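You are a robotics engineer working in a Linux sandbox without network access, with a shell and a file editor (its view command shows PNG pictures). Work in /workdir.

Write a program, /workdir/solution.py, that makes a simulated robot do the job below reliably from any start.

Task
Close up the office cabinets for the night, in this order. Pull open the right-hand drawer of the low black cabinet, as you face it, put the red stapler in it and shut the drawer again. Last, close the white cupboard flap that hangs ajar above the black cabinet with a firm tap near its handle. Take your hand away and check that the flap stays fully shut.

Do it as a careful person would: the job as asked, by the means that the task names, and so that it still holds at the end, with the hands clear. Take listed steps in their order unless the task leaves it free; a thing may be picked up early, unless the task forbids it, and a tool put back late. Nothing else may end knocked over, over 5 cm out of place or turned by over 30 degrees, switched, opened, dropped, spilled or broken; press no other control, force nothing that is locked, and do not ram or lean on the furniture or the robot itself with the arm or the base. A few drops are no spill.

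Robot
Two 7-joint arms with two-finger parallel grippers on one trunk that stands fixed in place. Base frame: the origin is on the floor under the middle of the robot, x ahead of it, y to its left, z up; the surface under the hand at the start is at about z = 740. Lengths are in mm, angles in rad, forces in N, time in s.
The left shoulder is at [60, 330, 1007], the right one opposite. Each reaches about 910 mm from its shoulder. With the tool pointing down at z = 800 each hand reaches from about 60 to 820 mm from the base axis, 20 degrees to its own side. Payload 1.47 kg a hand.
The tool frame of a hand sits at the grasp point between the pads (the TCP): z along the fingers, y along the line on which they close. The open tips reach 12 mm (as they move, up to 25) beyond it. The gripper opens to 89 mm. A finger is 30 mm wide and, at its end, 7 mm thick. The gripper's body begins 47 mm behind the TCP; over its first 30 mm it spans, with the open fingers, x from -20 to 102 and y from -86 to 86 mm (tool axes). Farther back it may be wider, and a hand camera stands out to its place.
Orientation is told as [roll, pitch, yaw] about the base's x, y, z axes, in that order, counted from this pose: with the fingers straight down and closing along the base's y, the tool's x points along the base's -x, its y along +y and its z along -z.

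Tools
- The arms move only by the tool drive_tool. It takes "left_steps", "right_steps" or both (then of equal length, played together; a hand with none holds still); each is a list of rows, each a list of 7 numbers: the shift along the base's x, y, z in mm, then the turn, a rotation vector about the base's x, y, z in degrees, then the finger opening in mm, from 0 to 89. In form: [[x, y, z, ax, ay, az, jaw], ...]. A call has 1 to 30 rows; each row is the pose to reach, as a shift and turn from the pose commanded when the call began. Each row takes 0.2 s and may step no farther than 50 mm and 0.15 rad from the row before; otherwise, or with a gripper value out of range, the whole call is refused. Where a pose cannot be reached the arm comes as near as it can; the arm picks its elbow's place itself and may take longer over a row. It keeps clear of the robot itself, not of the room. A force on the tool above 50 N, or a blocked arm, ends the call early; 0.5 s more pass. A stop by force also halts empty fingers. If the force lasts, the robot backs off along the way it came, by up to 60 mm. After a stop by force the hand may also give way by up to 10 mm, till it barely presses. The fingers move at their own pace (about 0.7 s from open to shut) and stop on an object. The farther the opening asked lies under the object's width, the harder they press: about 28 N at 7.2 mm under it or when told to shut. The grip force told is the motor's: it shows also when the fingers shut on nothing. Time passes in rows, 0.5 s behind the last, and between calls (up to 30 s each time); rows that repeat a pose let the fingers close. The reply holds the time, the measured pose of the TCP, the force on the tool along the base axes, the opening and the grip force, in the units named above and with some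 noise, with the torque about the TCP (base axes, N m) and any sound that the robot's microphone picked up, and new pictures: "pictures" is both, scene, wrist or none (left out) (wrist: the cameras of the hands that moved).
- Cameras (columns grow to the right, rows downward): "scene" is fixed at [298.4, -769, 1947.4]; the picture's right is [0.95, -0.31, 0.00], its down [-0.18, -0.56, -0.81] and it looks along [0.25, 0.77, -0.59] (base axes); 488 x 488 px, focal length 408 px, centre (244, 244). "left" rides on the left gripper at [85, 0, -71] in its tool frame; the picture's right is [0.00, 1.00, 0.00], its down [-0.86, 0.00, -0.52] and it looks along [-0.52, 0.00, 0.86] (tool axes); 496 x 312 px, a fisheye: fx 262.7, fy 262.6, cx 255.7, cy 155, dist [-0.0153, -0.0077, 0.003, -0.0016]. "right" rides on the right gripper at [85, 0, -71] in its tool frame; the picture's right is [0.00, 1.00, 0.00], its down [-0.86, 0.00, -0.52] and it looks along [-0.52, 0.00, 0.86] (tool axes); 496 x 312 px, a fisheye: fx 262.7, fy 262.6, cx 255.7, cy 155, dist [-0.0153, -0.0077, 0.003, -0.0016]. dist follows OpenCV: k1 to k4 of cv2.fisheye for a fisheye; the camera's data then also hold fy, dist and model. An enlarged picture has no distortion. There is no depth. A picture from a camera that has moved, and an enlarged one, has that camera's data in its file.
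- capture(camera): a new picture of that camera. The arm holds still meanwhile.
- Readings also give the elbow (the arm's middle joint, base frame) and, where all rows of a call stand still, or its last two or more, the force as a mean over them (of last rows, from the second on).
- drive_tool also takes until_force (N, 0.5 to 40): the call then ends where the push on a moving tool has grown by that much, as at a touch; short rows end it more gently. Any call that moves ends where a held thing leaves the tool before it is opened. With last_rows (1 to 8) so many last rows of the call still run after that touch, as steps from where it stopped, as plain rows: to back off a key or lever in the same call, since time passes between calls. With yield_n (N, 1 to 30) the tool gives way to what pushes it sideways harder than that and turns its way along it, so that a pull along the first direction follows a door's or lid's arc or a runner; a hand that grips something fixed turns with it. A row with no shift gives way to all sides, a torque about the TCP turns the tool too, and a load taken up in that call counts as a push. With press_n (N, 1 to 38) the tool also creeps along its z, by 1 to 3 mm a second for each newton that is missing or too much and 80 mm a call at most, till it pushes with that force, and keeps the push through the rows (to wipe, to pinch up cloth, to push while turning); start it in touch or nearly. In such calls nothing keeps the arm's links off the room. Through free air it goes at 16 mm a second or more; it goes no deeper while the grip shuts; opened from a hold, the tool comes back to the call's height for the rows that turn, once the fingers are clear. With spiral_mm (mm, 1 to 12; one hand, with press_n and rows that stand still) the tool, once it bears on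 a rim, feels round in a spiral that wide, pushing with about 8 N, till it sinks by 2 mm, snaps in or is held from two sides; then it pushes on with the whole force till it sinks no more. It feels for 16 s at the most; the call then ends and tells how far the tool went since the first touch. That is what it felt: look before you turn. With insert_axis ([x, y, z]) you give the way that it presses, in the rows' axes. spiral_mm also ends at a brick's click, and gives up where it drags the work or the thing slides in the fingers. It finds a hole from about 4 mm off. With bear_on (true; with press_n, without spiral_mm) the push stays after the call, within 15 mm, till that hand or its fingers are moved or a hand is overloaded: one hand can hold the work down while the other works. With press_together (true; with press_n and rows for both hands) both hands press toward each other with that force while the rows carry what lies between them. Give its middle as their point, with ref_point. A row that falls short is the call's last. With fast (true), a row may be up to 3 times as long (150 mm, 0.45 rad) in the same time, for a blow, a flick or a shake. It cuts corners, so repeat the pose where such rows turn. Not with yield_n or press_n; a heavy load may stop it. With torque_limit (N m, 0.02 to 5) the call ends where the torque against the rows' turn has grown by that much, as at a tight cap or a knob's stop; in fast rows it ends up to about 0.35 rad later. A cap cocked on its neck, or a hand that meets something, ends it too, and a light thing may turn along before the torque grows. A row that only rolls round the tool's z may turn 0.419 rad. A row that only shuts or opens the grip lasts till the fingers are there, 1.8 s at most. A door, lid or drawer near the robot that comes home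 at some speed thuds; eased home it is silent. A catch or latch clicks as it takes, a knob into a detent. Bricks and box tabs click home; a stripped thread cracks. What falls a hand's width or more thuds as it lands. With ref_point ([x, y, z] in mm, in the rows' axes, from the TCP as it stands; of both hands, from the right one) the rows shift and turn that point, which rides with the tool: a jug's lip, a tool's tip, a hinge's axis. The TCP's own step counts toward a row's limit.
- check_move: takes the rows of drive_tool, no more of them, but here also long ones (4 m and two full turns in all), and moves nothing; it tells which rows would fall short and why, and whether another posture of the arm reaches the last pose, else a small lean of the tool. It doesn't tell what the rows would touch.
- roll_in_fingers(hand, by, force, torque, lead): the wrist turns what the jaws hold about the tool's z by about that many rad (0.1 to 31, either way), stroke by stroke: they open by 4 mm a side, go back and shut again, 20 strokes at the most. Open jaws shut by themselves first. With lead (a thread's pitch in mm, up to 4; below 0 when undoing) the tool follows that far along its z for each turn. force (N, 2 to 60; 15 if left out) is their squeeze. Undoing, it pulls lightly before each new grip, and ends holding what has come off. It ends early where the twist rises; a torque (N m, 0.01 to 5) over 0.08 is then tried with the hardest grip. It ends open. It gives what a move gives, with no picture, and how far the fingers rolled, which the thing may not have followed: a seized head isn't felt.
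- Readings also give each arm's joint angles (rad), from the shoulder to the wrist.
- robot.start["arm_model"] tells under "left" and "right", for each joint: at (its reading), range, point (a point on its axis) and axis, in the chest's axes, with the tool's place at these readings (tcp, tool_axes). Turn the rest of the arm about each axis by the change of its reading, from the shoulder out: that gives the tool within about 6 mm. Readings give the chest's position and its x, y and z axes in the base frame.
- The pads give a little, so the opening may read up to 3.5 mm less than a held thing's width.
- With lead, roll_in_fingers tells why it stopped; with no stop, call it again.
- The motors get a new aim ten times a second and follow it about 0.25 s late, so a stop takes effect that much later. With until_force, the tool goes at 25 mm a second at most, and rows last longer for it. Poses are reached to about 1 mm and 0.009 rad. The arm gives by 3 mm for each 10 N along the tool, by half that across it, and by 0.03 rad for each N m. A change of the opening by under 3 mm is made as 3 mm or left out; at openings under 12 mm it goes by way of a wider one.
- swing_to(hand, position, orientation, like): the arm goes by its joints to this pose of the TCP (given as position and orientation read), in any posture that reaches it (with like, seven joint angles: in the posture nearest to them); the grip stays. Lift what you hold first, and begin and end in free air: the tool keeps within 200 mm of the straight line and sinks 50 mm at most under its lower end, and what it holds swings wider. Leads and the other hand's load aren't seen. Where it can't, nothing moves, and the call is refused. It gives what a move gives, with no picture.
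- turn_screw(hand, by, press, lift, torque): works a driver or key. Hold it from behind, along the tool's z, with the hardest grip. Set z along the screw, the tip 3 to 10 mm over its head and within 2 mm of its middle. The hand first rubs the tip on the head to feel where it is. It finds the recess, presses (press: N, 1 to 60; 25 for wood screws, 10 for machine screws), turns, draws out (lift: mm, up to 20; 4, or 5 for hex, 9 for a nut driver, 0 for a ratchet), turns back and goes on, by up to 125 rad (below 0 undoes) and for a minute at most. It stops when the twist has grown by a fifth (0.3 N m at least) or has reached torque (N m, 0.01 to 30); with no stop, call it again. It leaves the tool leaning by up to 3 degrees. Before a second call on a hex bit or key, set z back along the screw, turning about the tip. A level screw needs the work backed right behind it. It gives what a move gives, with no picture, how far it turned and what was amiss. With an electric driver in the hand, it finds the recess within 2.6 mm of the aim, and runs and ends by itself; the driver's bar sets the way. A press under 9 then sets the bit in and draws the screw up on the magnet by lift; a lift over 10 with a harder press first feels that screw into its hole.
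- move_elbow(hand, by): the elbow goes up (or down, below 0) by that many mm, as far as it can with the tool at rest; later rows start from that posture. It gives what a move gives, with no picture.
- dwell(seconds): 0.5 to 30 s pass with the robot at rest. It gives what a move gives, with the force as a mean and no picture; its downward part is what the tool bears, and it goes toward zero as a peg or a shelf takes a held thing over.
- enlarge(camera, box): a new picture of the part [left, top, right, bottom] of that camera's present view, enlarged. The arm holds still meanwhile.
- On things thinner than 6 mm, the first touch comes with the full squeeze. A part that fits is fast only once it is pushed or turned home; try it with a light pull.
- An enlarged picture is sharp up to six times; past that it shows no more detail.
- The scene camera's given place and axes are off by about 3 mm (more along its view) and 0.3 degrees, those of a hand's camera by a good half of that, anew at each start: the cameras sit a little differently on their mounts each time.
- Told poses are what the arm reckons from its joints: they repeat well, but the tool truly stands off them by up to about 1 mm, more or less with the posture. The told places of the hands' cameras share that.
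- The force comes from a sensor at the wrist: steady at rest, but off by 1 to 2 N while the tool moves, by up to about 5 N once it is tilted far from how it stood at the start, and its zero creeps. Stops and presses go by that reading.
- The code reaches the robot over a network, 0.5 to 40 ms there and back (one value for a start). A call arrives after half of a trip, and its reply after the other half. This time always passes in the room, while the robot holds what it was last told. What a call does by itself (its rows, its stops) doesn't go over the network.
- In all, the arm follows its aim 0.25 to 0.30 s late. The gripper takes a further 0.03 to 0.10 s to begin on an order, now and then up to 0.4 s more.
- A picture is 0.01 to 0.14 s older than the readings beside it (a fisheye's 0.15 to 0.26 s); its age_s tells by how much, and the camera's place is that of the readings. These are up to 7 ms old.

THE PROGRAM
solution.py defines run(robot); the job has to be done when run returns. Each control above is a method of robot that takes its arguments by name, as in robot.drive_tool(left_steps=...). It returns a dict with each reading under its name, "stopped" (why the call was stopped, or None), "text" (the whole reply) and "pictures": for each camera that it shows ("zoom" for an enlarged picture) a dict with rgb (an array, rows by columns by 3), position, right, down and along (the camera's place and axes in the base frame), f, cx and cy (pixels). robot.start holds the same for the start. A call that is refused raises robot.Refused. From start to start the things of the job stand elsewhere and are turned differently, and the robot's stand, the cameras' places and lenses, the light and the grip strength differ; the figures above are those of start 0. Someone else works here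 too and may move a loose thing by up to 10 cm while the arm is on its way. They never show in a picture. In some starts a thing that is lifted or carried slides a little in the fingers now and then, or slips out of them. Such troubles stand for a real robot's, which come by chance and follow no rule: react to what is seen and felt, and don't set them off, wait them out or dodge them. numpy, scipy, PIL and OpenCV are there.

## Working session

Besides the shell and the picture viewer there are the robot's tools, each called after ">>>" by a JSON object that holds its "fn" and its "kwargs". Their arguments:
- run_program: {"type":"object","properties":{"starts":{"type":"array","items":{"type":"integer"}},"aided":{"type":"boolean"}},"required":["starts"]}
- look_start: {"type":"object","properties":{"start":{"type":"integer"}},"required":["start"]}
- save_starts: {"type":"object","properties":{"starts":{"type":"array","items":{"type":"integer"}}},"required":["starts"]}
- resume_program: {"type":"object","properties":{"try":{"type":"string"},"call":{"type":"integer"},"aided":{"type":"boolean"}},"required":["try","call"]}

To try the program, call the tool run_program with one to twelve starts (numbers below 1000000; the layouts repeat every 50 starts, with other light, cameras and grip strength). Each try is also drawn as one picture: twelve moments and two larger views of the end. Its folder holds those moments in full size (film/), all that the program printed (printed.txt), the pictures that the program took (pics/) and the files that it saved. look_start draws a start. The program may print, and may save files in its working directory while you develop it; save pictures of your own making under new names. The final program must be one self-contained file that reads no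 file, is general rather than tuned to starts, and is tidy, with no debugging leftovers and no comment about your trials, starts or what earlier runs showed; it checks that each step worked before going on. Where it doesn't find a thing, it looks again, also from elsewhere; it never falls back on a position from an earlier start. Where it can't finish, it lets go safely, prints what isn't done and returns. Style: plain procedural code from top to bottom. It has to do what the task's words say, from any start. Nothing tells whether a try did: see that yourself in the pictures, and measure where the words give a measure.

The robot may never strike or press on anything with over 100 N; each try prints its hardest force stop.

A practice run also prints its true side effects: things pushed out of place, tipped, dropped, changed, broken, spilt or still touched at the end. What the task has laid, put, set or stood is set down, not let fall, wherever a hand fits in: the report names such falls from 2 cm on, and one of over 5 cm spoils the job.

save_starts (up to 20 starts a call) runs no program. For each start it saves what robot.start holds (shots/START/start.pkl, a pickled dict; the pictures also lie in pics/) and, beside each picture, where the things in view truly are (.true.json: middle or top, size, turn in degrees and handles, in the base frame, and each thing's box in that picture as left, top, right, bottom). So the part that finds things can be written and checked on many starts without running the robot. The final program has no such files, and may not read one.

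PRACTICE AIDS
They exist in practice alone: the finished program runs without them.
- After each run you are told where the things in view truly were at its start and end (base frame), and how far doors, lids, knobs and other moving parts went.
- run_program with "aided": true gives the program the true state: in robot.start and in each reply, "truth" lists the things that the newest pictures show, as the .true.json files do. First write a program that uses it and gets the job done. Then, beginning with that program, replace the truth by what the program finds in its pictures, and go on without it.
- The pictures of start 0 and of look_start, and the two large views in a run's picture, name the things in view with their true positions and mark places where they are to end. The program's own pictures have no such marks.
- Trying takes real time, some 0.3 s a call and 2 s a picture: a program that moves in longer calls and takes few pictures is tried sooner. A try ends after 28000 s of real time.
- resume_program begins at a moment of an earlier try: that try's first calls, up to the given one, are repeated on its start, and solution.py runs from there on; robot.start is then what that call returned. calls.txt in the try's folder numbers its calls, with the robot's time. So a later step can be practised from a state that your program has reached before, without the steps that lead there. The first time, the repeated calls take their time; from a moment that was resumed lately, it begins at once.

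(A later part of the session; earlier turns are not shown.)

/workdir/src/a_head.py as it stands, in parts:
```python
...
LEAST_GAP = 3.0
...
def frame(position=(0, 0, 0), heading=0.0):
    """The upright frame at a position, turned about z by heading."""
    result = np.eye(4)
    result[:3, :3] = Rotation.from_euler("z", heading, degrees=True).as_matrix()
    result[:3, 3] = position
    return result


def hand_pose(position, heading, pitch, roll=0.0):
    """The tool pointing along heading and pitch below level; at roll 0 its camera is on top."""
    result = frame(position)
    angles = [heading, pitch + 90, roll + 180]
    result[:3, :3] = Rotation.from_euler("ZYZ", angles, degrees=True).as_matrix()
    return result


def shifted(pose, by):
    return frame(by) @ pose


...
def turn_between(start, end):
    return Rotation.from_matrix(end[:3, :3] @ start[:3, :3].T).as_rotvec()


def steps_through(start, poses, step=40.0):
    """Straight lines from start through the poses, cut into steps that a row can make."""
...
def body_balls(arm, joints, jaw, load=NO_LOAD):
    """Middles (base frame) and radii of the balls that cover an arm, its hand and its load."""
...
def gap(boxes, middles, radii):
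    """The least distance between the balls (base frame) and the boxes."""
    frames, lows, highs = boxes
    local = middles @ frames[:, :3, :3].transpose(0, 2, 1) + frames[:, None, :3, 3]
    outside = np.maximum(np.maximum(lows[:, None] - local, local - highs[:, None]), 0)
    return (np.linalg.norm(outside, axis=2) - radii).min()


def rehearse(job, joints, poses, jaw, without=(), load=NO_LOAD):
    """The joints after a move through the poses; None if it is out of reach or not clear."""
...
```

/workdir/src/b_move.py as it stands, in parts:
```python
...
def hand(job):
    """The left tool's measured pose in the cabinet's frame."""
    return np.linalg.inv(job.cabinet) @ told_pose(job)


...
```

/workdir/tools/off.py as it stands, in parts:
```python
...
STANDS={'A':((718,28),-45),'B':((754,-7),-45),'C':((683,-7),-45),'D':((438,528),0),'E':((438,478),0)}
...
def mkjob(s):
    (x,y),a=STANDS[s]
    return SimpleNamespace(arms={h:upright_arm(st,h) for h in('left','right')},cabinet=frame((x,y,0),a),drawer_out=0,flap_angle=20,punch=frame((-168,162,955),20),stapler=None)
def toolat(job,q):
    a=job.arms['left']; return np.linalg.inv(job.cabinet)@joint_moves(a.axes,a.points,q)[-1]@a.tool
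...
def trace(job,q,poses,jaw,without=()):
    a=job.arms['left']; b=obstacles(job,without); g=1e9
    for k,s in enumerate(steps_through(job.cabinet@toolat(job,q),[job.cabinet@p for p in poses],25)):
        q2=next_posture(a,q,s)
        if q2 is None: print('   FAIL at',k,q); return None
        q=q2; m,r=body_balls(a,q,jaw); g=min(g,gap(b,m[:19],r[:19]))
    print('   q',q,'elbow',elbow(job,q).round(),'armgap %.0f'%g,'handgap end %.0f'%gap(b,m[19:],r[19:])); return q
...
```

```bash
cd /workdir && ls && cat src/a_head.py
```

```text
pics
runs
shots
solution.py
src
start0
tmp
tools
"""Close up the office cabinets: stapler into the right-hand drawer, then tap the flap shut.

The left arm does the work. Places are told in the cabinet's frame: its origin is on the
floor under the middle of the shut drawer's handle, x runs to the right along the front,
y into the cabinet and z up. Where that frame stands is found from pictures at each run.
Lengths are in mm; headings, pitches and rolls are in degrees.
"""
from itertools import accumulate, islice, product
from types import SimpleNamespace

import cv2
import numpy as np
from scipy.optimize import least_squares, minimize
from scipy.spatial.transform import Rotation

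# Sizes of the furniture and the stapler.
COUNTER_Z = 955.0
DRAWER_FLOOR_Z = 812.0
HANDLE_Z = 858.0
HANDLE_LENGTH = 200.0
HANDLE_STANDOFF = 30.0
DRAWER_PITCH = 441.0
WALL_Y = 222.0
FLAP_HINGE_Z = 1778.0
FLAP_HEIGHT = 416.0
FLAP_MIDDLE_X = -204.0
FLAP_WIDTH = 604.0
FLAP_HANDLE_DOWN = 358.0
STAPLER_LENGTH = 150.0
STAPLER_WIDTH = 38.0
STAPLER_HEIGHT = 62.0

# What the arm keeps clear of, as boxes: x from, x to, y from, y to, z from, z to.
FIXED_BOXES = {
    "counter": (-1130, 800, 15, 600, 912, COUNTER_Z),
    "fronts": (-1130, 800, HANDLE_STANDOFF, 600, 0, 912),
    "other handles": (-1130, -230, -8, 30, 0, 870),
    "door handle": (100, 230, -8, 30, 0, 760),
    "papers": (-890, -250, 20, 230, 900, 970),
    "binders": (-1130, -460, WALL_Y, 600, 900, 1290),
    "archive": (-460, -20, 250, 600, 900, 1200),
    "cupboards": (-1130, 105, WALL_Y, 600, 1355, 2400),
    "wall": (105, 800, WALL_Y, 600, 900, 2400),
    "tall cupboard": (-2000, -1120, 15, 600, 0, 2400),
    "bottles": (157, 500, 100, 200, 900, 1270),
    "side table": (-20, 800, -1700, -225, 0, 745),
}

# The arm as balls: link, middle (from the shoulder, with the arm upright) and radius.
ARM_BALLS = np.array([
    (1, 0, -70, 0, 60), (1, 0, -70, 70, 60), (1, 0, 0, 110, 60), (1, 0, 0, 180, 58),
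    (2, 15, -15, 235, 60), (2, 52, -25, 293, 60), (2, 52, 25, 293, 60),
    (3, 52, 80, 293, 58), (3, 10, 80, 340, 58), (3, -25, 65, 390, 58),
    (3, -25, 0, 390, 58), (3, -25, 0, 450, 55),
    (4, -25, 10, 510, 55), (4, -25, 55, 565, 55), (4, -25, 65, 635, 52),
    (5, -25, 0, 635, 52), (5, -60, 0, 670, 52), (5, -101, 0, 630, 52), (5, -101, 0, 685, 50),
], float)
# The hand without its fingers as balls: middle (tool axes) and radius.
HAND_BALLS = np.array([
    (0, -30, -68, 36), (0, 0, -68, 34), (0, 30, -68, 36), (0, -22, -115, 44), (0, 22, -115, 44),
    (0, 0, -160, 48), (0, 50, -165, 18), (-44, 0, -100, 30), (88, 0, -80, 30), (55, 0, -108, 18),
], float)
NO_LOAD = np.zeros((0, 4))
LEAST_GAP = 3.0
LEAST_ELBOW_BEND = 0.68
JOINT_MARGIN = 0.08


class Trouble(Exception):
    """A step can't be finished."""


# ---------------------------------------------------------------- poses

def frame(position=(0, 0, 0), heading=0.0):
    """The upright frame at a position, turned about z by heading."""
    result = np.eye(4)
    result[:3, :3] = Rotation.from_euler("z", heading, degrees=True).as_matrix()
    result[:3, 3] = position
    return result


def hand_pose(position, heading, pitch, roll=0.0):
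    """The tool pointing along heading and pitch below level; at roll 0 its camera is on top."""
    result = frame(position)
    angles = [heading, pitch + 90, roll + 180]
    result[:3, :3] = Rotation.from_euler("ZYZ", angles, degrees=True).as_matrix()
    return result


def shifted(pose, by):
    return frame(by) @ pose


def backed(pose, distance):
    """The pose drawn back along the tool's own z."""
    return pose @ frame((0, 0, -distance))


def carry(pose, points):
    """Points given in a frame, told in that frame's parent."""
    return np.asarray(points, float) @ pose[:3, :3].T + pose[:3, 3]


def heading_of(pose):
    return np.degrees(np.arctan2(pose[1, 0], pose[0, 0]))


def wrapped(angle, period=360.0):
    return (angle + period / 2) % period - period / 2


def turn_between(start, end):
    return Rotation.from_matrix(end[:3, :3] @ start[:3, :3].T).as_rotvec()


def steps_through(start, poses, step=40.0):
    """Straight lines from start through the poses, cut into steps that a row can make."""
    result = []
    for end in poses:
        shift, turn = end[:3, 3] - start[:3, 3], turn_between(start, end)
        count = int(max(np.linalg.norm(shift) / step, np.linalg.norm(turn) / step * 300)) + 1
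        parts = np.arange(1, count + 1)[:, None] / count
        steps = np.tile(start, (count, 1, 1))
        steps[:, :3, 3] += parts * shift
        steps[:, :3, :3] = Rotation.from_rotvec(parts * turn).as_matrix() @ start[:3, :3]
        result.extend(steps)
        start = end
    return result


def flap_frame(angle):
    """At the middle of the flap's hinge: x along it, y into the panel, z up the panel."""
    result = frame((FLAP_MIDDLE_X, WALL_Y, FLAP_HINGE_Z))
    result[:3, :3] = Rotation.from_euler("x", -angle, degrees=True).as_matrix()
    return result


# ---------------------------------------------------------------- the arm's model

def joint_moves(axes, points, angles):
    """How each link is moved when the joints turn by these angles."""
    moves = np.tile(np.eye(4), (len(angles), 1, 1))
    moves[:, :3, :3] = Rotation.from_rotvec(axes * np.array(angles)[:, None]).as_matrix()
    moves[:, :3, 3] = points - np.einsum("nij,nj->ni", moves[:, :3, :3], points)
    return np.array(list(accumulate(moves, np.matmul)))


def moved_axes(moves, axes, points):
    turns = moves[:, :3, :3]
    return (np.einsum("nij,nj->ni", turns, axes),
            np.einsum("nij,nj->ni", turns, points) + moves[:, :3, 3])


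def upright_arm(start, side):
    """An arm's joint axes and tool in the base frame, with all joints at zero."""
    model = start["arm_model"][side]
    axes, points = np.array(model["axis"]), np.array(model["point"]) + start["chest position"]
    axes /= np.linalg.norm(axes, axis=1, keepdims=True)
    tool = frame(np.add(model["tcp"], start["chest position"]))
    tool[:3, :3] = Rotation.from_matrix(np.transpose(model["tool_axes"])).as_matrix()
    moves = joint_moves(axes, points, -np.array(model["at"]))
    axes, points = moved_axes(moves, axes, points)
    return SimpleNamespace(axes=axes, points=points, tool=moves[-1] @ tool,
                           range=np.array(model["range"]))


def hand_balls(jaw):
    """The hand with its fingers at this opening as balls, in the tool's axes."""
    tip = 25 - 13 * (jaw / 89) ** 2
    finger = np.array([(-11, 4, tip - 4, 5), (11, 4, tip - 4, 5), (-9, 7, tip - 18, 8),
                       (9, 7, tip - 18, 8), (0, 10, tip - 44, 16), (0, 30, tip - 78, 16)])
    finger[:, 1] += jaw / 2
    return np.vstack([HAND_BALLS, finger, finger * (1, -1, 1, 1)])


def body_balls(arm, joints, jaw, load=NO_LOAD):
    """Middles (base frame) and radii of the balls that cover an arm, its hand and its load."""
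    moves = joint_moves(arm.axes, arm.points, joints)
    own = moves[ARM_BALLS[:, 0].astype(int)]
    links = np.einsum("nij,nj->ni", own[:, :3, :3], ARM_BALLS[:, 1:4] + arm.points[0])
    hand = np.vstack([hand_balls(jaw), load])
    middles = np.vstack([links + own[:, :3, 3], carry(moves[-1] @ arm.tool, hand[:, :3])])
    return middles, np.r_[ARM_BALLS[:, 4], hand[:, 3]]


def next_posture(arm, joints, goal):
    """The joints that the arm takes on a short step to goal (base frame), or None."""
    start = joints
    for _ in range(8):
        moves = joint_moves(arm.axes, arm.points, joints)
        tool = moves[-1] @ arm.tool
        miss = np.r_[(goal[:3, 3] - tool[:3, 3]) / 300, turn_between(tool, goal)]
        if np.linalg.norm(miss) < 0.003:
            inside = np.abs(joints - arm.range.mean(1)) < np.ptp(arm.range, axis=1) / 2 - JOINT_MARGIN
            smooth = np.abs(joints - start).max() < 0.6
            return joints if inside.all() and smooth and joints[3] > LEAST_ELBOW_BEND else None
        axes, points = moved_axes(moves, arm.axes, arm.points)
        jacobian = np.vstack([np.cross(axes, tool[:3, 3] - points).T / 300, axes.T])
        joints = joints + jacobian.T @ np.linalg.solve(jacobian @ jacobian.T + 1e-3 * np.eye(6), miss)
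    return None


# ---------------------------------------------------------------- keeping clear

def obstacles(job, without=()):
    """The boxes that are in the way now, as (frames from the base, lows, highs)."""
    drawer, flap = frame((0, -job.drawer_out, 0)), flap_frame(job.flap_angle)
    base = np.linalg.inv(job.cabinet)
    other = body_balls(job.arms["right"], job.now["right_joint angles"], 89)[0]
    half_flap, half_handle = FLAP_WIDTH / 2, HANDLE_LENGTH / 2 + 6
    boxes = {name: (np.eye(4), box) for name, box in FIXED_BOXES.items()}
    boxes.update({
        "drawer front": (drawer, (-216, 216, HANDLE_STANDOFF, 66, 783, 914)),
        "drawer handle": (drawer, (-half_handle, half_handle, -6, 30, HANDLE_Z - 6, HANDLE_Z + 6)),
        "drawer left": (drawer, (-210, -180, 50, 500, 783, 900)),
        "drawer right": (drawer, (180, 210, 50, 500, 783, 900)),
        "drawer floor": (drawer, (-210, 210, 50, 500, 783, DRAWER_FLOOR_Z)),
        "flap": (flap, (-half_flap, half_flap, 0, 20, -FLAP_HEIGHT, 0)),
        "flap handle": (flap, (-half_handle, half_handle, -38, 0,
                               -FLAP_HANDLE_DOWN - 7, -FLAP_HANDLE_DOWN + 7)),
        "colour meter": (frame((105, -496, 740), -60), (-70, 70, -92, 92, 0, 232)),
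        "plate": (base, (-170, 150, -460, 460, 0, 745)),
        "mast": (base, (-145, -65, -40, 40, 0, 1500)),
        "head": (base, (-190, 30, -130, 130, 1450, 1750)),
        "other arm": (base, np.ravel([other.min(0) - 60, other.max(0) + 60], "F")),
    })
    if job.punch is not None:
        boxes["punch"] = (job.punch, (-60, 60, -55, 55, 0, 55))
        boxes["punch lever"] = (job.punch, (-58, 58, -48, 5, 0, 82))
    if job.stapler is not None:
        x, y = STAPLER_LENGTH / 2, STAPLER_WIDTH / 2
        boxes["stapler"] = (job.stapler, (-x, x, -y, y, 0, STAPLER_HEIGHT))
    frames, sizes = zip(*[box for name, box in boxes.items() if name not in without])
    sizes = np.array(sizes, float)
    return np.linalg.inv(job.cabinet @ np.array(frames)), sizes[:, 0::2], sizes[:, 1::2]


def gap(boxes, middles, radii):
    """The least distance between the balls (base frame) and the boxes."""
    frames, lows, highs = boxes
    local = middles @ frames[:, :3, :3].transpose(0, 2, 1) + frames[:, None, :3, 3]
    outside = np.maximum(np.maximum(lows[:, None] - local, local - highs[:, None]), 0)
    return (np.linalg.norm(outside, axis=2) - radii).min()


def rehearse(job, joints, poses, jaw, without=(), load=NO_LOAD):
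    """The joints after a move through the poses; None if it is out of reach or not clear."""
    if joints is None:
        return None
    arm, boxes = job.arms["left"], obstacles(job, without)
    start = joint_moves(arm.axes, arm.points, joints)[-1] @ arm.tool
    least = min(LEAST_GAP, gap(boxes, *body_balls(arm, joints, jaw, load)) - 1)
    for step in steps_through(start, [job.cabinet @ pose for pose in poses], 25.0):
        joints = next_posture(arm, joints, step)
        if joints is None or gap(boxes, *body_balls(arm, joints, jaw, load)) < least:
            return None
    return joints
```

```bash
cd /workdir && cat src/b_move.py && cat src/c_aided.py
```

```text
# ---------------------------------------------------------------- moving

TOOL_AT_ZERO = np.diag([-1.0, 1.0, -1.0])


def told_pose(job, side="left"):
    """A tool's measured pose in the base frame."""
    pose = frame(job.now[side + "_position"])
    pose[:3, :3] = Rotation.from_euler("xyz", job.now[side + "_orientation"]).as_matrix() @ TOOL_AT_ZERO
    return pose


def hand(job):
    """The left tool's measured pose in the cabinet's frame."""
    return np.linalg.inv(job.cabinet) @ told_pose(job)


def joints_now(job, side="left"):
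    return np.array(job.now[side + "_joint angles"])


def force_now(job):
    return np.array(job.now["left_force"]) @ job.cabinet[:3, :3]


def play(job, side, steps, jaw, **options):
    """Drive a tool over steps in the base frame. Returns why it was stopped, or None."""
    start = told_pose(job, side)
    for first in range(0, len(steps), 30):
        part = steps[first:first + 30]
        rows = [np.r_[step[:3, 3] - start[:3, 3], np.degrees(turn_between(start, step)), jaw].tolist()
                for step in part]
        job.now = job.robot.drive_tool(**{side + "_steps": rows}, **options)
        if job.now["stopped"]:
            break
        start = part[-1]
    return job.now["stopped"]


def drive(job, poses, step=40.0, **options):
    """Drive the left tool through poses in the cabinet's frame."""
    steps = steps_through(told_pose(job), [job.cabinet @ pose for pose in poses], step)
    return play(job, "left", steps, job.jaw, **options)


def set_jaw(job, opening, **options):
    """Open or shut the fingers with the tool at rest. Returns the opening reached."""
    job.jaw = float(opening)
    play(job, "left", [told_pose(job)] * 3, job.jaw, **options)
    return job.now["left_grip_width"]


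def supposing(job, **changes):
    """A copy of what is known, with changes, to plan a later move in."""
    return SimpleNamespace(**{**vars(job), **changes})


def ways_to(job, goal):
    """Lists of poses that end at goal, the plainest first."""
    here = hand(job)
    up = [shifted(pose, (0, 0, max(0.0, OVERVIEW[2, 3] - 50 - pose[2, 3]))) for pose in (here, goal)]
    yield [goal]
    yield [up[0], goal]
    yield [*up, goal]
    yield [up[0], OVERVIEW, goal]
    steps = steps_through(here, [goal], 10.0)
    chance = np.random.default_rng(0)
    for roll in (0, 180) * 20:
        middle = shifted(steps[len(steps) // 2], chance.normal((0, -30, 30), 70))
        yield [middle @ frame(heading=roll), goal]


def plan_way(job, goal, jaw, tries=None):
    """A clear way through free air to goal and the joints at its end, or (None, None)."""
    for way in islice(ways_to(job, goal), tries):
        joints = rehearse(job, joints_now(job), way, jaw)
        if joints is not None:
            return way, joints
    return None, None


def follow(job, way, jaw=None):
    """Drive along a planned way through free air and make sure that the tool got there."""
    job.jaw = job.jaw if jaw is None else float(jaw)
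    stopped = drive(job, way)
    if stopped or np.linalg.norm(hand(job)[:3, 3] - way[-1][:3, 3]) > 6:
        raise Trouble("the arm did not get to its place" + (f": {stopped}" if stopped else ""))


def travel(job, goals, jaw=89.0):
    """Go to the first of the goals that has a clear way."""
    for goal in goals:
        way, _ = plan_way(job, goal, max(jaw, job.jaw))
        if way:
            return follow(job, way, jaw)
    raise Trouble("there is no clear way for the arm")


def park_right_arm(job):
    """Turn the right arm outward about its shoulder, out of the way and out of the view."""
    shoulder, pose = job.arms["right"].points[0], told_pose(job, "right")
    arc = [frame(shoulder, -turn) @ shifted(pose, -shoulder) for turn in (25, 50)]
    play(job, "right", steps_through(pose, arc), 89.0, pictures="scene")

OVERVIEW = hand_pose((-110, -110, 1150), 45, 38)
DATA=[]
def grab(job,tag,box=None,cam='left'):
    if box is None: r=job.robot.capture(camera=cam); pic=r['pictures'][cam]
    else: r=job.robot.enlarge(camera=cam,box=box); pic=r['pictures']['zoom']
    job.now={**job.now,'truth':r['truth']}
    DATA.append(dict(tag=tag,pic=pic,truth=r['truth'],cabinet=job.cabinet,now={k:v for k,v in job.now.items() if k not in('pictures','arm_model')})); pickle.dump(DATA,open('data.pkl','wb'))
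    show(job,tag)
def find_cabinet(job):
    j=devjob(job.robot); job.cabinet,job.punch,job.stapler=j.cabinet,j.punch,j.stapler
    DATA.append(dict(tag='scene',pic=job.now['pictures']['scene'],truth=job.now['truth'],cabinet=job.cabinet,now={k:v for k,v in job.now.items() if k not in('pictures','arm_model')}))
    travel(job,[OVERVIEW]); grab(job,'over'); grab(job,'overzoom',[130,20,400,290])
def handle_offset(job):
    grab(job,'prehandle'); return (0,0,0)
def measure_drawer(job):
    show(job,'off'); travel(job,[hand_pose((-110,-110-job.drawer_out*0.55,1130),45,42)]); grab(job,'drawer'); job.drawer_out=truth(job,'right base drawer')['now']; print('drawer',job.drawer_out)
def see_stapler(job):
    grab(job,'see'); return true_stapler(job)
def find_stapler(job):
    travel(job,[OVERVIEW]); grab(job,'find'); job.stapler=true_stapler(job)
def measure_flap(job):
    travel(job,[hand_pose((x,-30,1490),h,0) for x,h in((-400,80),(-330,80),(-300,70))],0); grab(job,'flap'); job.flap_angle=truth(job,'right cupboard flap')['now']; print('flap',job.flap_angle)
```

```bash
cd /workdir && cat src/d_steps.py && cat tools/dev.py tools/trace.py tools/off.py
```

```text
# ---------------------------------------------------------------- the drawer

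DRAWER_PARTS = ("drawer front", "drawer handle", "drawer left", "drawer right", "drawer floor")
DRAWER_OPEN = 300.0
HANDLE_JAW = 38.0


def plan_pull(job):
    """A way to the drawer's handle and a grip on it from which the drawer can be pulled."""
    opened = supposing(job, drawer_out=DRAWER_OPEN)
    for pitch, heading, x in product((20, 30, 10), (70, 60, 80, 50), (-50, -70, 0)):
        grip = backed(hand_pose((x, -job.drawer_out, HANDLE_Z), heading, pitch, 90), 9)
        pulled = shifted(grip, (0, job.drawer_out - DRAWER_OPEN, 0))
        way, joints = plan_way(job, backed(grip, 90), HANDLE_JAW, tries=4)
        joints = rehearse(job, joints, [grip, pulled], HANDLE_JAW, DRAWER_PARTS)
        if rehearse(opened, joints, off_the_drawer(pulled), HANDLE_JAW) is not None:
            return way, grip
    raise Trouble("the drawer's handle is out of reach")


def off_the_drawer(pose):
    """The way back from the drawer's front and up over it."""
    back = shifted(backed(pose, 35), (0, 0, 5))
    return [back, shifted(back, (-40, 0, 60)), shifted(back, (-60, 0, 160))]


def open_drawer(job):
    for _ in range(3):
        way, grip = plan_pull(job)
        follow(job, way, HANDLE_JAW)
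        grip = shifted(grip, handle_offset(job))
        drive(job, [backed(grip, 35)])
        drive(job, [grip], until_force=8)
        if 5 < set_jaw(job, 0, yield_n=4) < 16:
            drive(job, [shifted(hand(job), (0, job.drawer_out - DRAWER_OPEN, 0))], 15.0, until_force=25)
            job.drawer_out += grip[1, 3] - hand(job)[1, 3]
        set_jaw(job, HANDLE_JAW)
        follow(job, off_the_drawer(hand(job)))
        measure_drawer(job)
        if job.drawer_out > DRAWER_OPEN - 25:
            return
    raise Trouble("the drawer did not open")


def plan_push(job):
    """A way to the drawer's front, and where the shut fingers touch it beside the handle."""
    shut = supposing(job, drawer_out=0.0)
    for pitch, heading in product((25, 35, 15), (70, 80, 60, 50)):
        tip = (-HANDLE_LENGTH / 2 - 50, HANDLE_STANDOFF, HANDLE_Z - 5)
        home = backed(hand_pose(tip, heading, pitch), 31)
        way, joints = plan_way(job, shifted(home, (0, -job.drawer_out - 25, 0)), job.jaw, tries=4)
        if rehearse(shut, joints, [home], 0, DRAWER_PARTS + ("fronts",)) is not None:
            return way, home
    raise Trouble("the drawer's front is out of reach")


def shut_drawer(job):
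    for _ in range(3):
        way, home = plan_push(job)
        follow(job, way, 0)
        drive(job, [shifted(home, (0, 12, 0))], 15.0, until_force=12)
        job.drawer_out = max(0.0, home[1, 3] - hand(job)[1, 3])
        follow(job, [shifted(hand(job), (0, -70, 0))])
        measure_drawer(job)
        if job.drawer_out < 3:
            return
    raise Trouble("the drawer did not shut")


# ---------------------------------------------------------------- the stapler

STAPLER_JAW = 80.0
CARRY_HEIGHT = 22.0
RED_ARM_MIDDLE = np.array([0.0, 0.0, 47.0])
RED_ARM_AXIS = np.array([0.993, 0.0, -0.12])


def within_reach(job, pose):
    """Whether the wrist can be near enough to the shoulder for this pose."""
    wrist = job.cabinet @ backed(pose, 247)
    offset = wrist[:3, 3] - job.arms["left"].points[0]
    along = offset @ wrist[:3, 2]
    return np.hypot(along, np.sqrt(offset @ offset - along ** 2) - 76) < 641


def hand_clear(job, boxes, pose, balls):
    return gap(boxes, carry(job.cabinet @ pose, balls[:, :3]), balls[:, 3]) > LEAST_GAP


def stapler_grips(job):
    """Grips on the stapler's red arm that the hand fits into, the best first.

    The pads always lie along the stapler. To reach far, the hand leans over, so that
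    they pinch the arm from corner to corner.
    """
    axis = job.stapler[:3, :3] @ RED_ARM_AXIS
    boxes, balls, grips = obstacles(job, ("stapler",)), hand_balls(STAPLER_JAW), []
    for heading, pitch, offset in product(range(-40, 121, 10), (85, 72, 62, 54, 48, 43, 38, 33, 28),
                                          (0, -15, 15, -30, 30, -45, 45)):
        grip = hand_pose(carry(job.stapler, RED_ARM_MIDDLE + offset * RED_ARM_AXIS), heading, pitch)
        across = np.cross(grip[:3, 2], axis)
        across *= np.copysign(1 / np.linalg.norm(across), across @ grip[:3, 1])
        twist = np.degrees(np.arccos(min(1.0, across @ grip[:3, 1])))
        lean = np.degrees(np.arcsin(abs(across[2])))
        grip[:3, :2] = np.column_stack([np.cross(across, grip[:3, 2]), across])
        grip = backed(grip, min(10.0, lean / 3))
        if lean < 52 and within_reach(job, shifted(grip, (0, 0, CARRY_HEIGHT))):
            cost = lean ** 2 / 30 + abs(offset) + max(0, 60 - pitch) + twist / 6 + abs(heading - 35) / 10
            grips.append((cost, grip))
    grips.sort(key=lambda entry: entry[0])
    return (grip for _, grip in grips if hand_clear(job, boxes, grip, balls))


def stapler_balls(hold):
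    """The stapler as balls in the tool's axes; hold is the tool's pose in the stapler's frame."""
    middles = list(product(np.linspace(-58, 58, 6), [0], (24, 42)))
    return np.c_[carry(np.linalg.inv(hold), middles), np.full(len(middles), 24)]


def plan_carry(job, joints, grip):
    """The poses that take the gripped stapler to the drawer's floor, or None."""
    hold = np.linalg.inv(job.stapler) @ grip
    load, balls = stapler_balls(hold), hand_balls(STAPLER_JAW)
    boxes = obstacles(job, ("stapler",))
    lifted = shifted(grip, (0, 0, CARRY_HEIGHT))
    joints = rehearse(job, joints, [lifted], STAPLER_WIDTH, ("stapler",))
    middle = (70 - job.drawer_out + 15) / 2
    spots = product((0, -40, 40, -80, 80), (0, -20, 20, -40), range(-90, 91, 15))
    for x, y, turn in sorted(spots, key=lambda s: abs(s[0]) + 2 * abs(s[1]) + abs(s[2])):
        spot = frame((x, middle + y, DRAWER_FLOOR_Z), heading_of(job.stapler) + turn)
        down = spot @ hold
        if not (within_reach(job, down) and hand_clear(job, boxes, down, balls + (0, 0, 0, 6))
                and hand_clear(job, boxes, shifted(down, (0, 0, 60)), load + (0, 0, 0, 20))
                and hand_clear(job, boxes, shifted(down, (0, 0, 110)), load + (0, 0, 0, 20))):
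            continue
        over = shifted(down, (0, 0, lifted[2, 3] - down[2, 3]))
        way = [over, shifted(down, (0, 0, 25))]
        there = rehearse(job, joints, way, STAPLER_WIDTH, ("stapler",), load)
        if rehearse(job, there, [down, *off_the_stapler(down)], STAPLER_JAW, ("stapler",)) is not None:
            return [lifted, *way, down]
    return None


def off_the_stapler(grip):
    """The way back from a grip on the stapler."""
    back = shifted(backed(grip, 50), (0, 0, 15))
    return [back, shifted(back, (0, 0, 60))]


def plan_stapler(job):
    """A way to the stapler, a grip on it and the poses that carry it into the drawer."""
    for grip in islice(stapler_grips(job), 60):
        ready = shifted(backed(grip, 70), (0, 0, 20))
        way, joints = plan_way(job, ready, STAPLER_JAW, tries=3)
        joints = rehearse(job, joints, [backed(grip, 35), grip], STAPLER_JAW, ("stapler",))
        carrying = joints is not None and plan_carry(job, joints, grip)
        if carrying:
            return way, grip, carrying
    raise Trouble("the stapler is out of reach")


def holding(job):
    return 25 < job.now["left_grip_width"] < 55


def stapler_stayed(job):
    """Look at the stapler from where the hand is; False if it is no longer where it was."""
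    before = job.stapler
    seen = see_stapler(job)
    if seen is None:
        return False
    job.stapler = seen
    ends = [(-STAPLER_LENGTH / 2, 0, 0), (STAPLER_LENGTH / 2, 0, 0)]
    return np.linalg.norm(carry(seen, ends) - carry(before, ends), axis=1).max() < 8


def move_stapler(job):
    """One go at taking the stapler and setting it down in the drawer. True if it was set down."""
    way, grip, carrying = plan_stapler(job)
    hold = np.linalg.inv(job.stapler) @ grip
    follow(job, way, STAPLER_JAW)
    if not stapler_stayed(job):
        return False
    grip = job.stapler @ hold
    drive(job, [backed(grip, 35)])
    touched = drive(job, [grip], until_force=4)
    set_down = False
    if not touched:
        set_jaw(job, 0)
        for pose in carrying[:-1]:
            if not holding(job) or drive(job, [pose], 25.0):
                break
        else:
            drive(job, [shifted(carrying[-1], (0, 0, -10))], 10.0, until_force=4)
            set_down = holding(job)
    set_jaw(job, STAPLER_JAW)
    job.stapler = None
    follow(job, off_the_stapler(hand(job)))
    return set_down


def stapler_in_drawer(job):
    return job.stapler[2, 3] < COUNTER_Z - 50


def put_stapler_away(job):
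    find_stapler(job)
    for _ in range(8):
        set_down = move_stapler(job)
        find_stapler(job)
        if set_down and stapler_in_drawer(job):
            job.stapler = None
            return
    raise Trouble("the stapler could not be set down in the drawer")


# ---------------------------------------------------------------- the flap

TAP_DOWN = 300.0
FLAP_PARTS = ("flap", "flap handle", "cupboards")


def plan_tap(job, follow_through):
    """A way to the flap, and the stroke that ends just past the shut flap above its handle."""
    for heading, pitch, x in product((80, 70, 60), (0, -8), (-15, -45)):
        first, last = (carry(flap_frame(angle), (x, 0, -TAP_DOWN)) for angle in (job.flap_angle, 0))
        direction = flap_frame(job.flap_angle / 2)[:3, 1]
        pose = hand_pose((0, 0, 0), heading, pitch)
        corners = carry(pose, list(product((-15, 15), (-7, 7), [25])))
        pose = shifted(pose, (0, -corners[:, 1].max(), 0))
        ready = shifted(pose, first - 35 * direction)
        end = shifted(pose, last + follow_through * direction)
        way, joints = plan_way(job, ready, job.jaw, tries=10)
        if rehearse(job, joints, [end], 0, FLAP_PARTS) is not None:
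            return way, end
    raise Trouble("the flap is out of reach")


def tap_flap_shut(job):
    measure_flap(job)
    for follow_through in (18.0, 23.0, 28.0):
        way, end = plan_tap(job, follow_through)
        follow(job, way, 0)
        ready = told_pose(job)
        stroke = steps_through(ready, [job.cabinet @ end], 90.0)
        if play(job, "left", [*stroke, stroke[-1], *stroke[-2::-1], ready], 0.0, fast=True):
            follow(job, way[-1:])
        job.now = job.robot.dwell(seconds=2)
        measure_flap(job)
        if job.flap_angle < 0.5:
            return
    raise Trouble("the flap does not stay shut")


# ---------------------------------------------------------------- the job

def run(robot):
    arms = {side: upright_arm(robot.start, side) for side in ("left", "right")}
    job = SimpleNamespace(robot=robot, now=robot.start, arms=arms, jaw=89.0, cabinet=None,
                          drawer_out=0.0, flap_angle=20.0, stapler=None, punch=None)
    park_right_arm(job)
    find_cabinet(job)
    open_drawer(job)
    put_stapler_away(job)
    shut_drawer(job)
    tap_flap_shut(job)
np.set_printoptions(precision=2,suppress=True,linewidth=170)
import pickle
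def truth(job,name):
    for t in job.now.get('truth',[]):
        if t['name']==name: return t
def devjob(robot):
    st=robot.start; dr=[t for t in st['truth'] if t['name']=='right base drawer'][0]; n=np.array(dr['axis']); n/=np.linalg.norm(n)
    o=np.array(dr['handles'][0])-n*dr['now']; o[2]=0
    job=SimpleNamespace(robot=robot,now=st,arms={h:upright_arm(st,h) for h in('left','right')},cabinet=frame(o,np.degrees(np.arctan2(n[0],-n[1]))),drawer_out=0,flap_angle=20,punch=frame((-168,162,955),20),stapler=None,jaw=89.)
    job.stapler=true_stapler(job); return job
def true_stapler(job):
    t=truth(job,'stapler')
    return None if t is None else np.linalg.inv(job.cabinet)@frame(t['centre'][:2]+[t['foot_top_z'][0]],t['yaw'])
def show(job,tag):
    t=truth(job,'stapler'); s=true_stapler(job); r=job.now
    print(tag,'t',r['t'],hand(job)[:3,3],'F',force_now(job),'w',r['left_grip_width'],'q4 %.2f'%joints_now(job)[3],(r['stopped'] or '')[:90],[l for l in r['text'].split('\n') if not l.startswith(('left','right','chest','t:','pictures','stopped'))] or '',
      '' if t is None else ('stapler',s[:3,3].round().tolist(),round(heading_of(s)),t['tilt']),'' if truth(job,'stapler arm') is None else truth(job,'stapler arm')['now'])
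def devzoom(job,P,half):
    c=job.robot.start['pictures']['scene']; d=carry(job.cabinet,P)-c['position']; u=c['cx']+c['f']*(d@c['right'])/(d@c['along']); v=c['cy']+c['f']*(d@c['down'])/(d@c['along'])
    job.robot.enlarge(camera='scene',box=[int(max(0,u-half)),int(max(0,v-half)),int(min(488,u+half)),int(min(488,v+half))])
def leaning(point,along,heading,pitch):
    pose=hand_pose(point,heading,pitch); z=pose[:3,2]; y=np.cross(z,along); y/=np.linalg.norm(y)
    if y@pose[:3,1]<0: y=-y
    pose[:3,:3]=np.column_stack([np.cross(y,z),y,z]); return pose
_play=play
def play(job,side,steps,jaw,**o):
    s=_play(job,side,steps,jaw,**o)
    if job.cabinet is not None and side=='left':
        r=job.now; e=np.linalg.norm(told_pose(job)[:3,3]-steps[-1][:3,3])
        print('   play t%.0f n%d'%(r['t'],len(steps)),hand(job)[:3,3].round(),'miss %.0f'%e,'F',force_now(job).round(),'w',r['left_grip_width'],'q',joints_now(job).round(1),o or '',(s or '')[:100],[l for l in r['text'].split('\n') if not l.startswith(('left','right','chest','t:','pictures','stopped'))] or '')
    return s
import sys,pickle,json,time; import numpy as np
exec(open('/workdir/src/a_head.py').read())
np.set_printoptions(precision=2,suppress=True,linewidth=170)
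STANDS={'A':((718,28),-45),'B':((754,-7),-45),'C':((683,-7),-45),'D':((438,528),0),'E':((438,478),0)}
st=pickle.load(open('/workdir/shots/0/start.pkl','rb'))
def mkjob(s):
    (x,y),a=STANDS[s]
    return SimpleNamespace(arms={h:upright_arm(st,h) for h in('left','right')},cabinet=frame((x,y,0),a),drawer_out=0,flap_angle=20,punch=frame((-168,162,955),20),stapler=None)
def toolat(job,q):
    a=job.arms['left']; return np.linalg.inv(job.cabinet)@joint_moves(a.axes,a.points,q)[-1]@a.tool
def elbow(job,q):
    a=job.arms['left']; return carry(np.linalg.inv(job.cabinet),moved_axes(joint_moves(a.axes,a.points,q),a.axes,a.points)[1][3])
def trace(job,q,poses,jaw,without=()):
    a=job.arms['left']; b=obstacles(job,without); g=1e9
    for k,s in enumerate(steps_through(job.cabinet@toolat(job,q),[job.cabinet@p for p in poses],25)):
        q2=next_posture(a,q,s)
        if q2 is None: print('   FAIL at',k,q); return None
        q=q2; m,r=body_balls(a,q,jaw); g=min(g,gap(b,m[:19],r[:19]))
    print('   q',q,'elbow',elbow(job,q).round(),'armgap %.0f'%g,'handgap end %.0f'%gap(b,m[19:],r[19:])); return q
q_start=np.array(st['left_joint angles'])
```

```bash
cd /workdir && cat > tmp/t1.py <<'E'
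exec(open('/workdir/tools/off.py').read())
exec(open('/workdir/src/b_move.py').read())
OVERVIEW = hand_pose((-110, -110, 1150), 45, 38)
for s in STANDS:
    job=mkjob(s); job.now=st; job.jaw=89
    here=hand(job); fk=toolat(job,q_start)
    print(s,'here',here[:3,3].round(),'turn meas',np.degrees(turn_between(here,OVERVIEW)).round(),'turn fk',np.degrees(turn_between(fk,OVERVIEW)).round())
    for sign in (-1,1):
      for sh in ((0,0,0),(0,-40,0),(0,-80,-30)):
        a=shifted(here,(OVERVIEW[:3,3]-here[:3,3])*0.5+sh)@frame(heading=sign*90)
        print('  ',sign,sh,end=''); trace(job,q_start,[a,OVERVIEW],89); print('     ',rehearse(job,q_start,[a,OVERVIEW],89) is not None)
E
python3 tmp/t1.py
```

```text
A here [-490.  -63. 1229.] turn meas [  56.   56. -162.] turn fk [-56. -56. 162.]
   -1 (0, 0, 0)   q [ 1.   -0.11 -0.31  1.96 -0.92  0.72  1.22] elbow [-658. -240. 1304.] armgap 56 handgap end 153
      True
   -1 (0, -40, 0)   q [ 0.96 -0.11 -0.27  1.96 -0.91  0.72  1.22] elbow [-658. -241. 1304.] armgap 61 handgap end 153
      True
   -1 (0, -80, -30)   q [ 0.91 -0.11 -0.22  1.96 -0.9   0.71  1.21] elbow [-658. -243. 1304.] armgap 62 handgap end 153
      True
   1 (0, 0, 0)   FAIL at 10 [ 1.99 -0.91 -0.75  1.61 -0.7   2.16 -2.94]
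      False
   1 (0, -40, 0)   FAIL at 11 [ 2.02 -0.9  -0.75  1.63 -0.68  2.14 -2.96]
      False
   1 (0, -80, -30)   FAIL at 12 [ 2.05 -0.93 -0.75  1.73 -0.67  2.08 -2.95]
      False
B here [-540.  -63. 1229.] turn meas [  56.   56. -162.] turn fk [-56. -56. 162.]
   -1 (0, 0, 0)   q [ 1.25  0.07 -0.59  1.78 -0.8   0.69  1.15] elbow [-658. -255. 1296.] armgap 64 handgap end 125
      True
   -1 (0, -40, 0)   q [ 1.19  0.07 -0.53  1.78 -0.81  0.7   1.16] elbow [-658. -254. 1296.] armgap 75 handgap end 125
      True
   -1 (0, -80, -30)   q [ 1.13  0.07 -0.46  1.79 -0.82  0.7   1.16] elbow [-659. -253. 1296.] armgap 80 handgap end 126
      True
   1 (0, 0, 0)   FAIL at 10 [ 2.01 -0.89 -0.79  1.58 -0.71  2.14 -2.95]
      False
   1 (0, -40, 0)   FAIL at 11 [ 2.06 -0.87 -0.79  1.6  -0.69  2.12 -2.97]
      False
   1 (0, -80, -30)   FAIL at 12 [ 2.08 -0.9  -0.79  1.7  -0.68  2.06 -2.97]
      False
C here [-490.  -13. 1229.] turn meas [  56.   56. -162.] turn fk [-56. -56. 162.]
   -1 (0, 0, 0)   q [ 1.   -0.11 -0.2   1.95 -0.93  0.81  1.3 ] elbow [-659. -196. 1304.] armgap 15 handgap end 106
      True
   -1 (0, -40, 0)   q [ 0.97 -0.11 -0.16  1.96 -0.93  0.81  1.3 ] elbow [-659. -197. 1304.] armgap 20 handgap end 106
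      True
   -1 (0, -80, -30)   q [ 0.92 -0.11 -0.12  1.96 -0.92  0.81  1.3 ] elbow [-659. -199. 1304.] armgap 22 handgap end 106
      True
   1 (0, 0, 0)   FAIL at 10 [ 1.98 -0.91 -0.74  1.63 -0.68  2.15 -2.91]
      False
   1 (0, -40, 0)   FAIL at 11 [ 2.02 -0.89 -0.73  1.65 -0.66  2.12 -2.93]
      False
   1 (0, -80, -30)   FAIL at 12 [ 2.05 -0.92 -0.73  1.75 -0.65  2.06 -2.92]
      False
D here [-111. -198. 1229.] turn meas [  60.   25. -124.] turn fk [  60.   25. -124.]
   -1 (0, 0, 0)   q [-0.05 -1.26  0.11  2.7  -0.58  1.07  0.92] elbow [-641. -216. 1146.] armgap 30 handgap end 198
      True
   -1 (0, -40, 0)   q [-0.04 -1.26  0.11  2.7  -0.59  1.08  0.93] elbow [-641. -213. 1146.] armgap 33 handgap end 198
      True
   -1 (0, -80, -30)   q [-0.03 -1.26  0.1   2.7  -0.6   1.08  0.94] elbow [-641. -211. 1147.] armgap 36 handgap end 198
      True
   1 (0, 0, 0)   FAIL at 10 [ 1.8  -1.14 -0.52  1.73 -0.7   2.36 -2.94]
      False
   1 (0, -40, 0)   FAIL at 11 [ 1.85 -1.13 -0.53  1.75 -0.69  2.33 -2.97]
      False
   1 (0, -80, -30)   FAIL at 11 [ 1.85 -1.14 -0.55  1.83 -0.67  2.27 -2.92]
      False
E here [-111. -148. 1229.] turn meas [  60.   25. -124.] turn fk [  60.   25. -124.]
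   -1 (0, 0, 0)   q [-0.01 -1.23  0.26  2.66 -0.49  1.14  1.01] elbow [-637. -165. 1152.] armgap 2 handgap end 198
      False
   -1 (0, -40, 0)   q [ 0.01 -1.23  0.25  2.66 -0.51  1.15  1.03] elbow [-637. -159. 1154.] armgap 2 handgap end 198
      True
   -1 (0, -80, -30)   q [ 0.02 -1.22  0.25  2.66 -0.52  1.16  1.04] elbow [-636. -155. 1155.] armgap 3 handgap end 198
      True
   1 (0, 0, 0)   FAIL at 10 [ 1.81 -1.12 -0.53  1.74 -0.68  2.33 -2.92]
      False
   1 (0, -40, 0)   FAIL at 11 [ 1.86 -1.11 -0.54  1.75 -0.67  2.31 -2.95]
      False
   1 (0, -80, -30)   FAIL at 12 [ 1.9  -1.14 -0.56  1.84 -0.67  2.25 -2.96]
      False
```

```bash
cd /workdir && python3 - <<'E'
p='src/a_head.py'; s=open(p).read()
s=s.replace('''    least = min(LEAST_GAP, gap(boxes, *body_balls(arm, joints, jaw, load)) - 1)
    for step in steps_through(start, [job.cabinet @ pose for pose in poses], 25.0):
''','''    least = min(LEAST_GAP, gap(boxes, *body_balls(arm, joints, jaw, load)) - 1)
    poses = [job.cabinet @ pose for pose in poses]
    if any(np.linalg.norm(turn_between(*leg)) > LARGEST_TURN for leg in zip([start, *poses], poses)):
        return None
    for step in steps_through(start, poses, 25.0):
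''')
s=s.replace('''JOINT_MARGIN = 0.08
''','''JOINT_MARGIN = 0.08
LARGEST_TURN = 2.6
''')
open(p,'w').write(s)
p='src/b_move.py'; s=open(p).read()
s=s.replace('''    steps = steps_through(here, [goal], 10.0)
    chance''','''    steps = steps_through(here, [goal], 10.0)
    for roll in (-90, 90):
        yield [shifted(here, (goal[:3, 3] - here[:3, 3]) / 2 + (0, -60, -20)) @ frame(heading=roll), goal]
    chance''')
open(p,'w').write(s)
E
cat > mk.sh <<'E'
#!/bin/bash
cd /workdir
case $1 in
 aided) cat src/a_head.py src/b_move.py tools/dev.py src/c_aided.py src/d_steps.py tools/trace.py > solution.py;;
esac
E
chmod +x mk.sh && ./mk.sh aided
```

```text
(no output)
```

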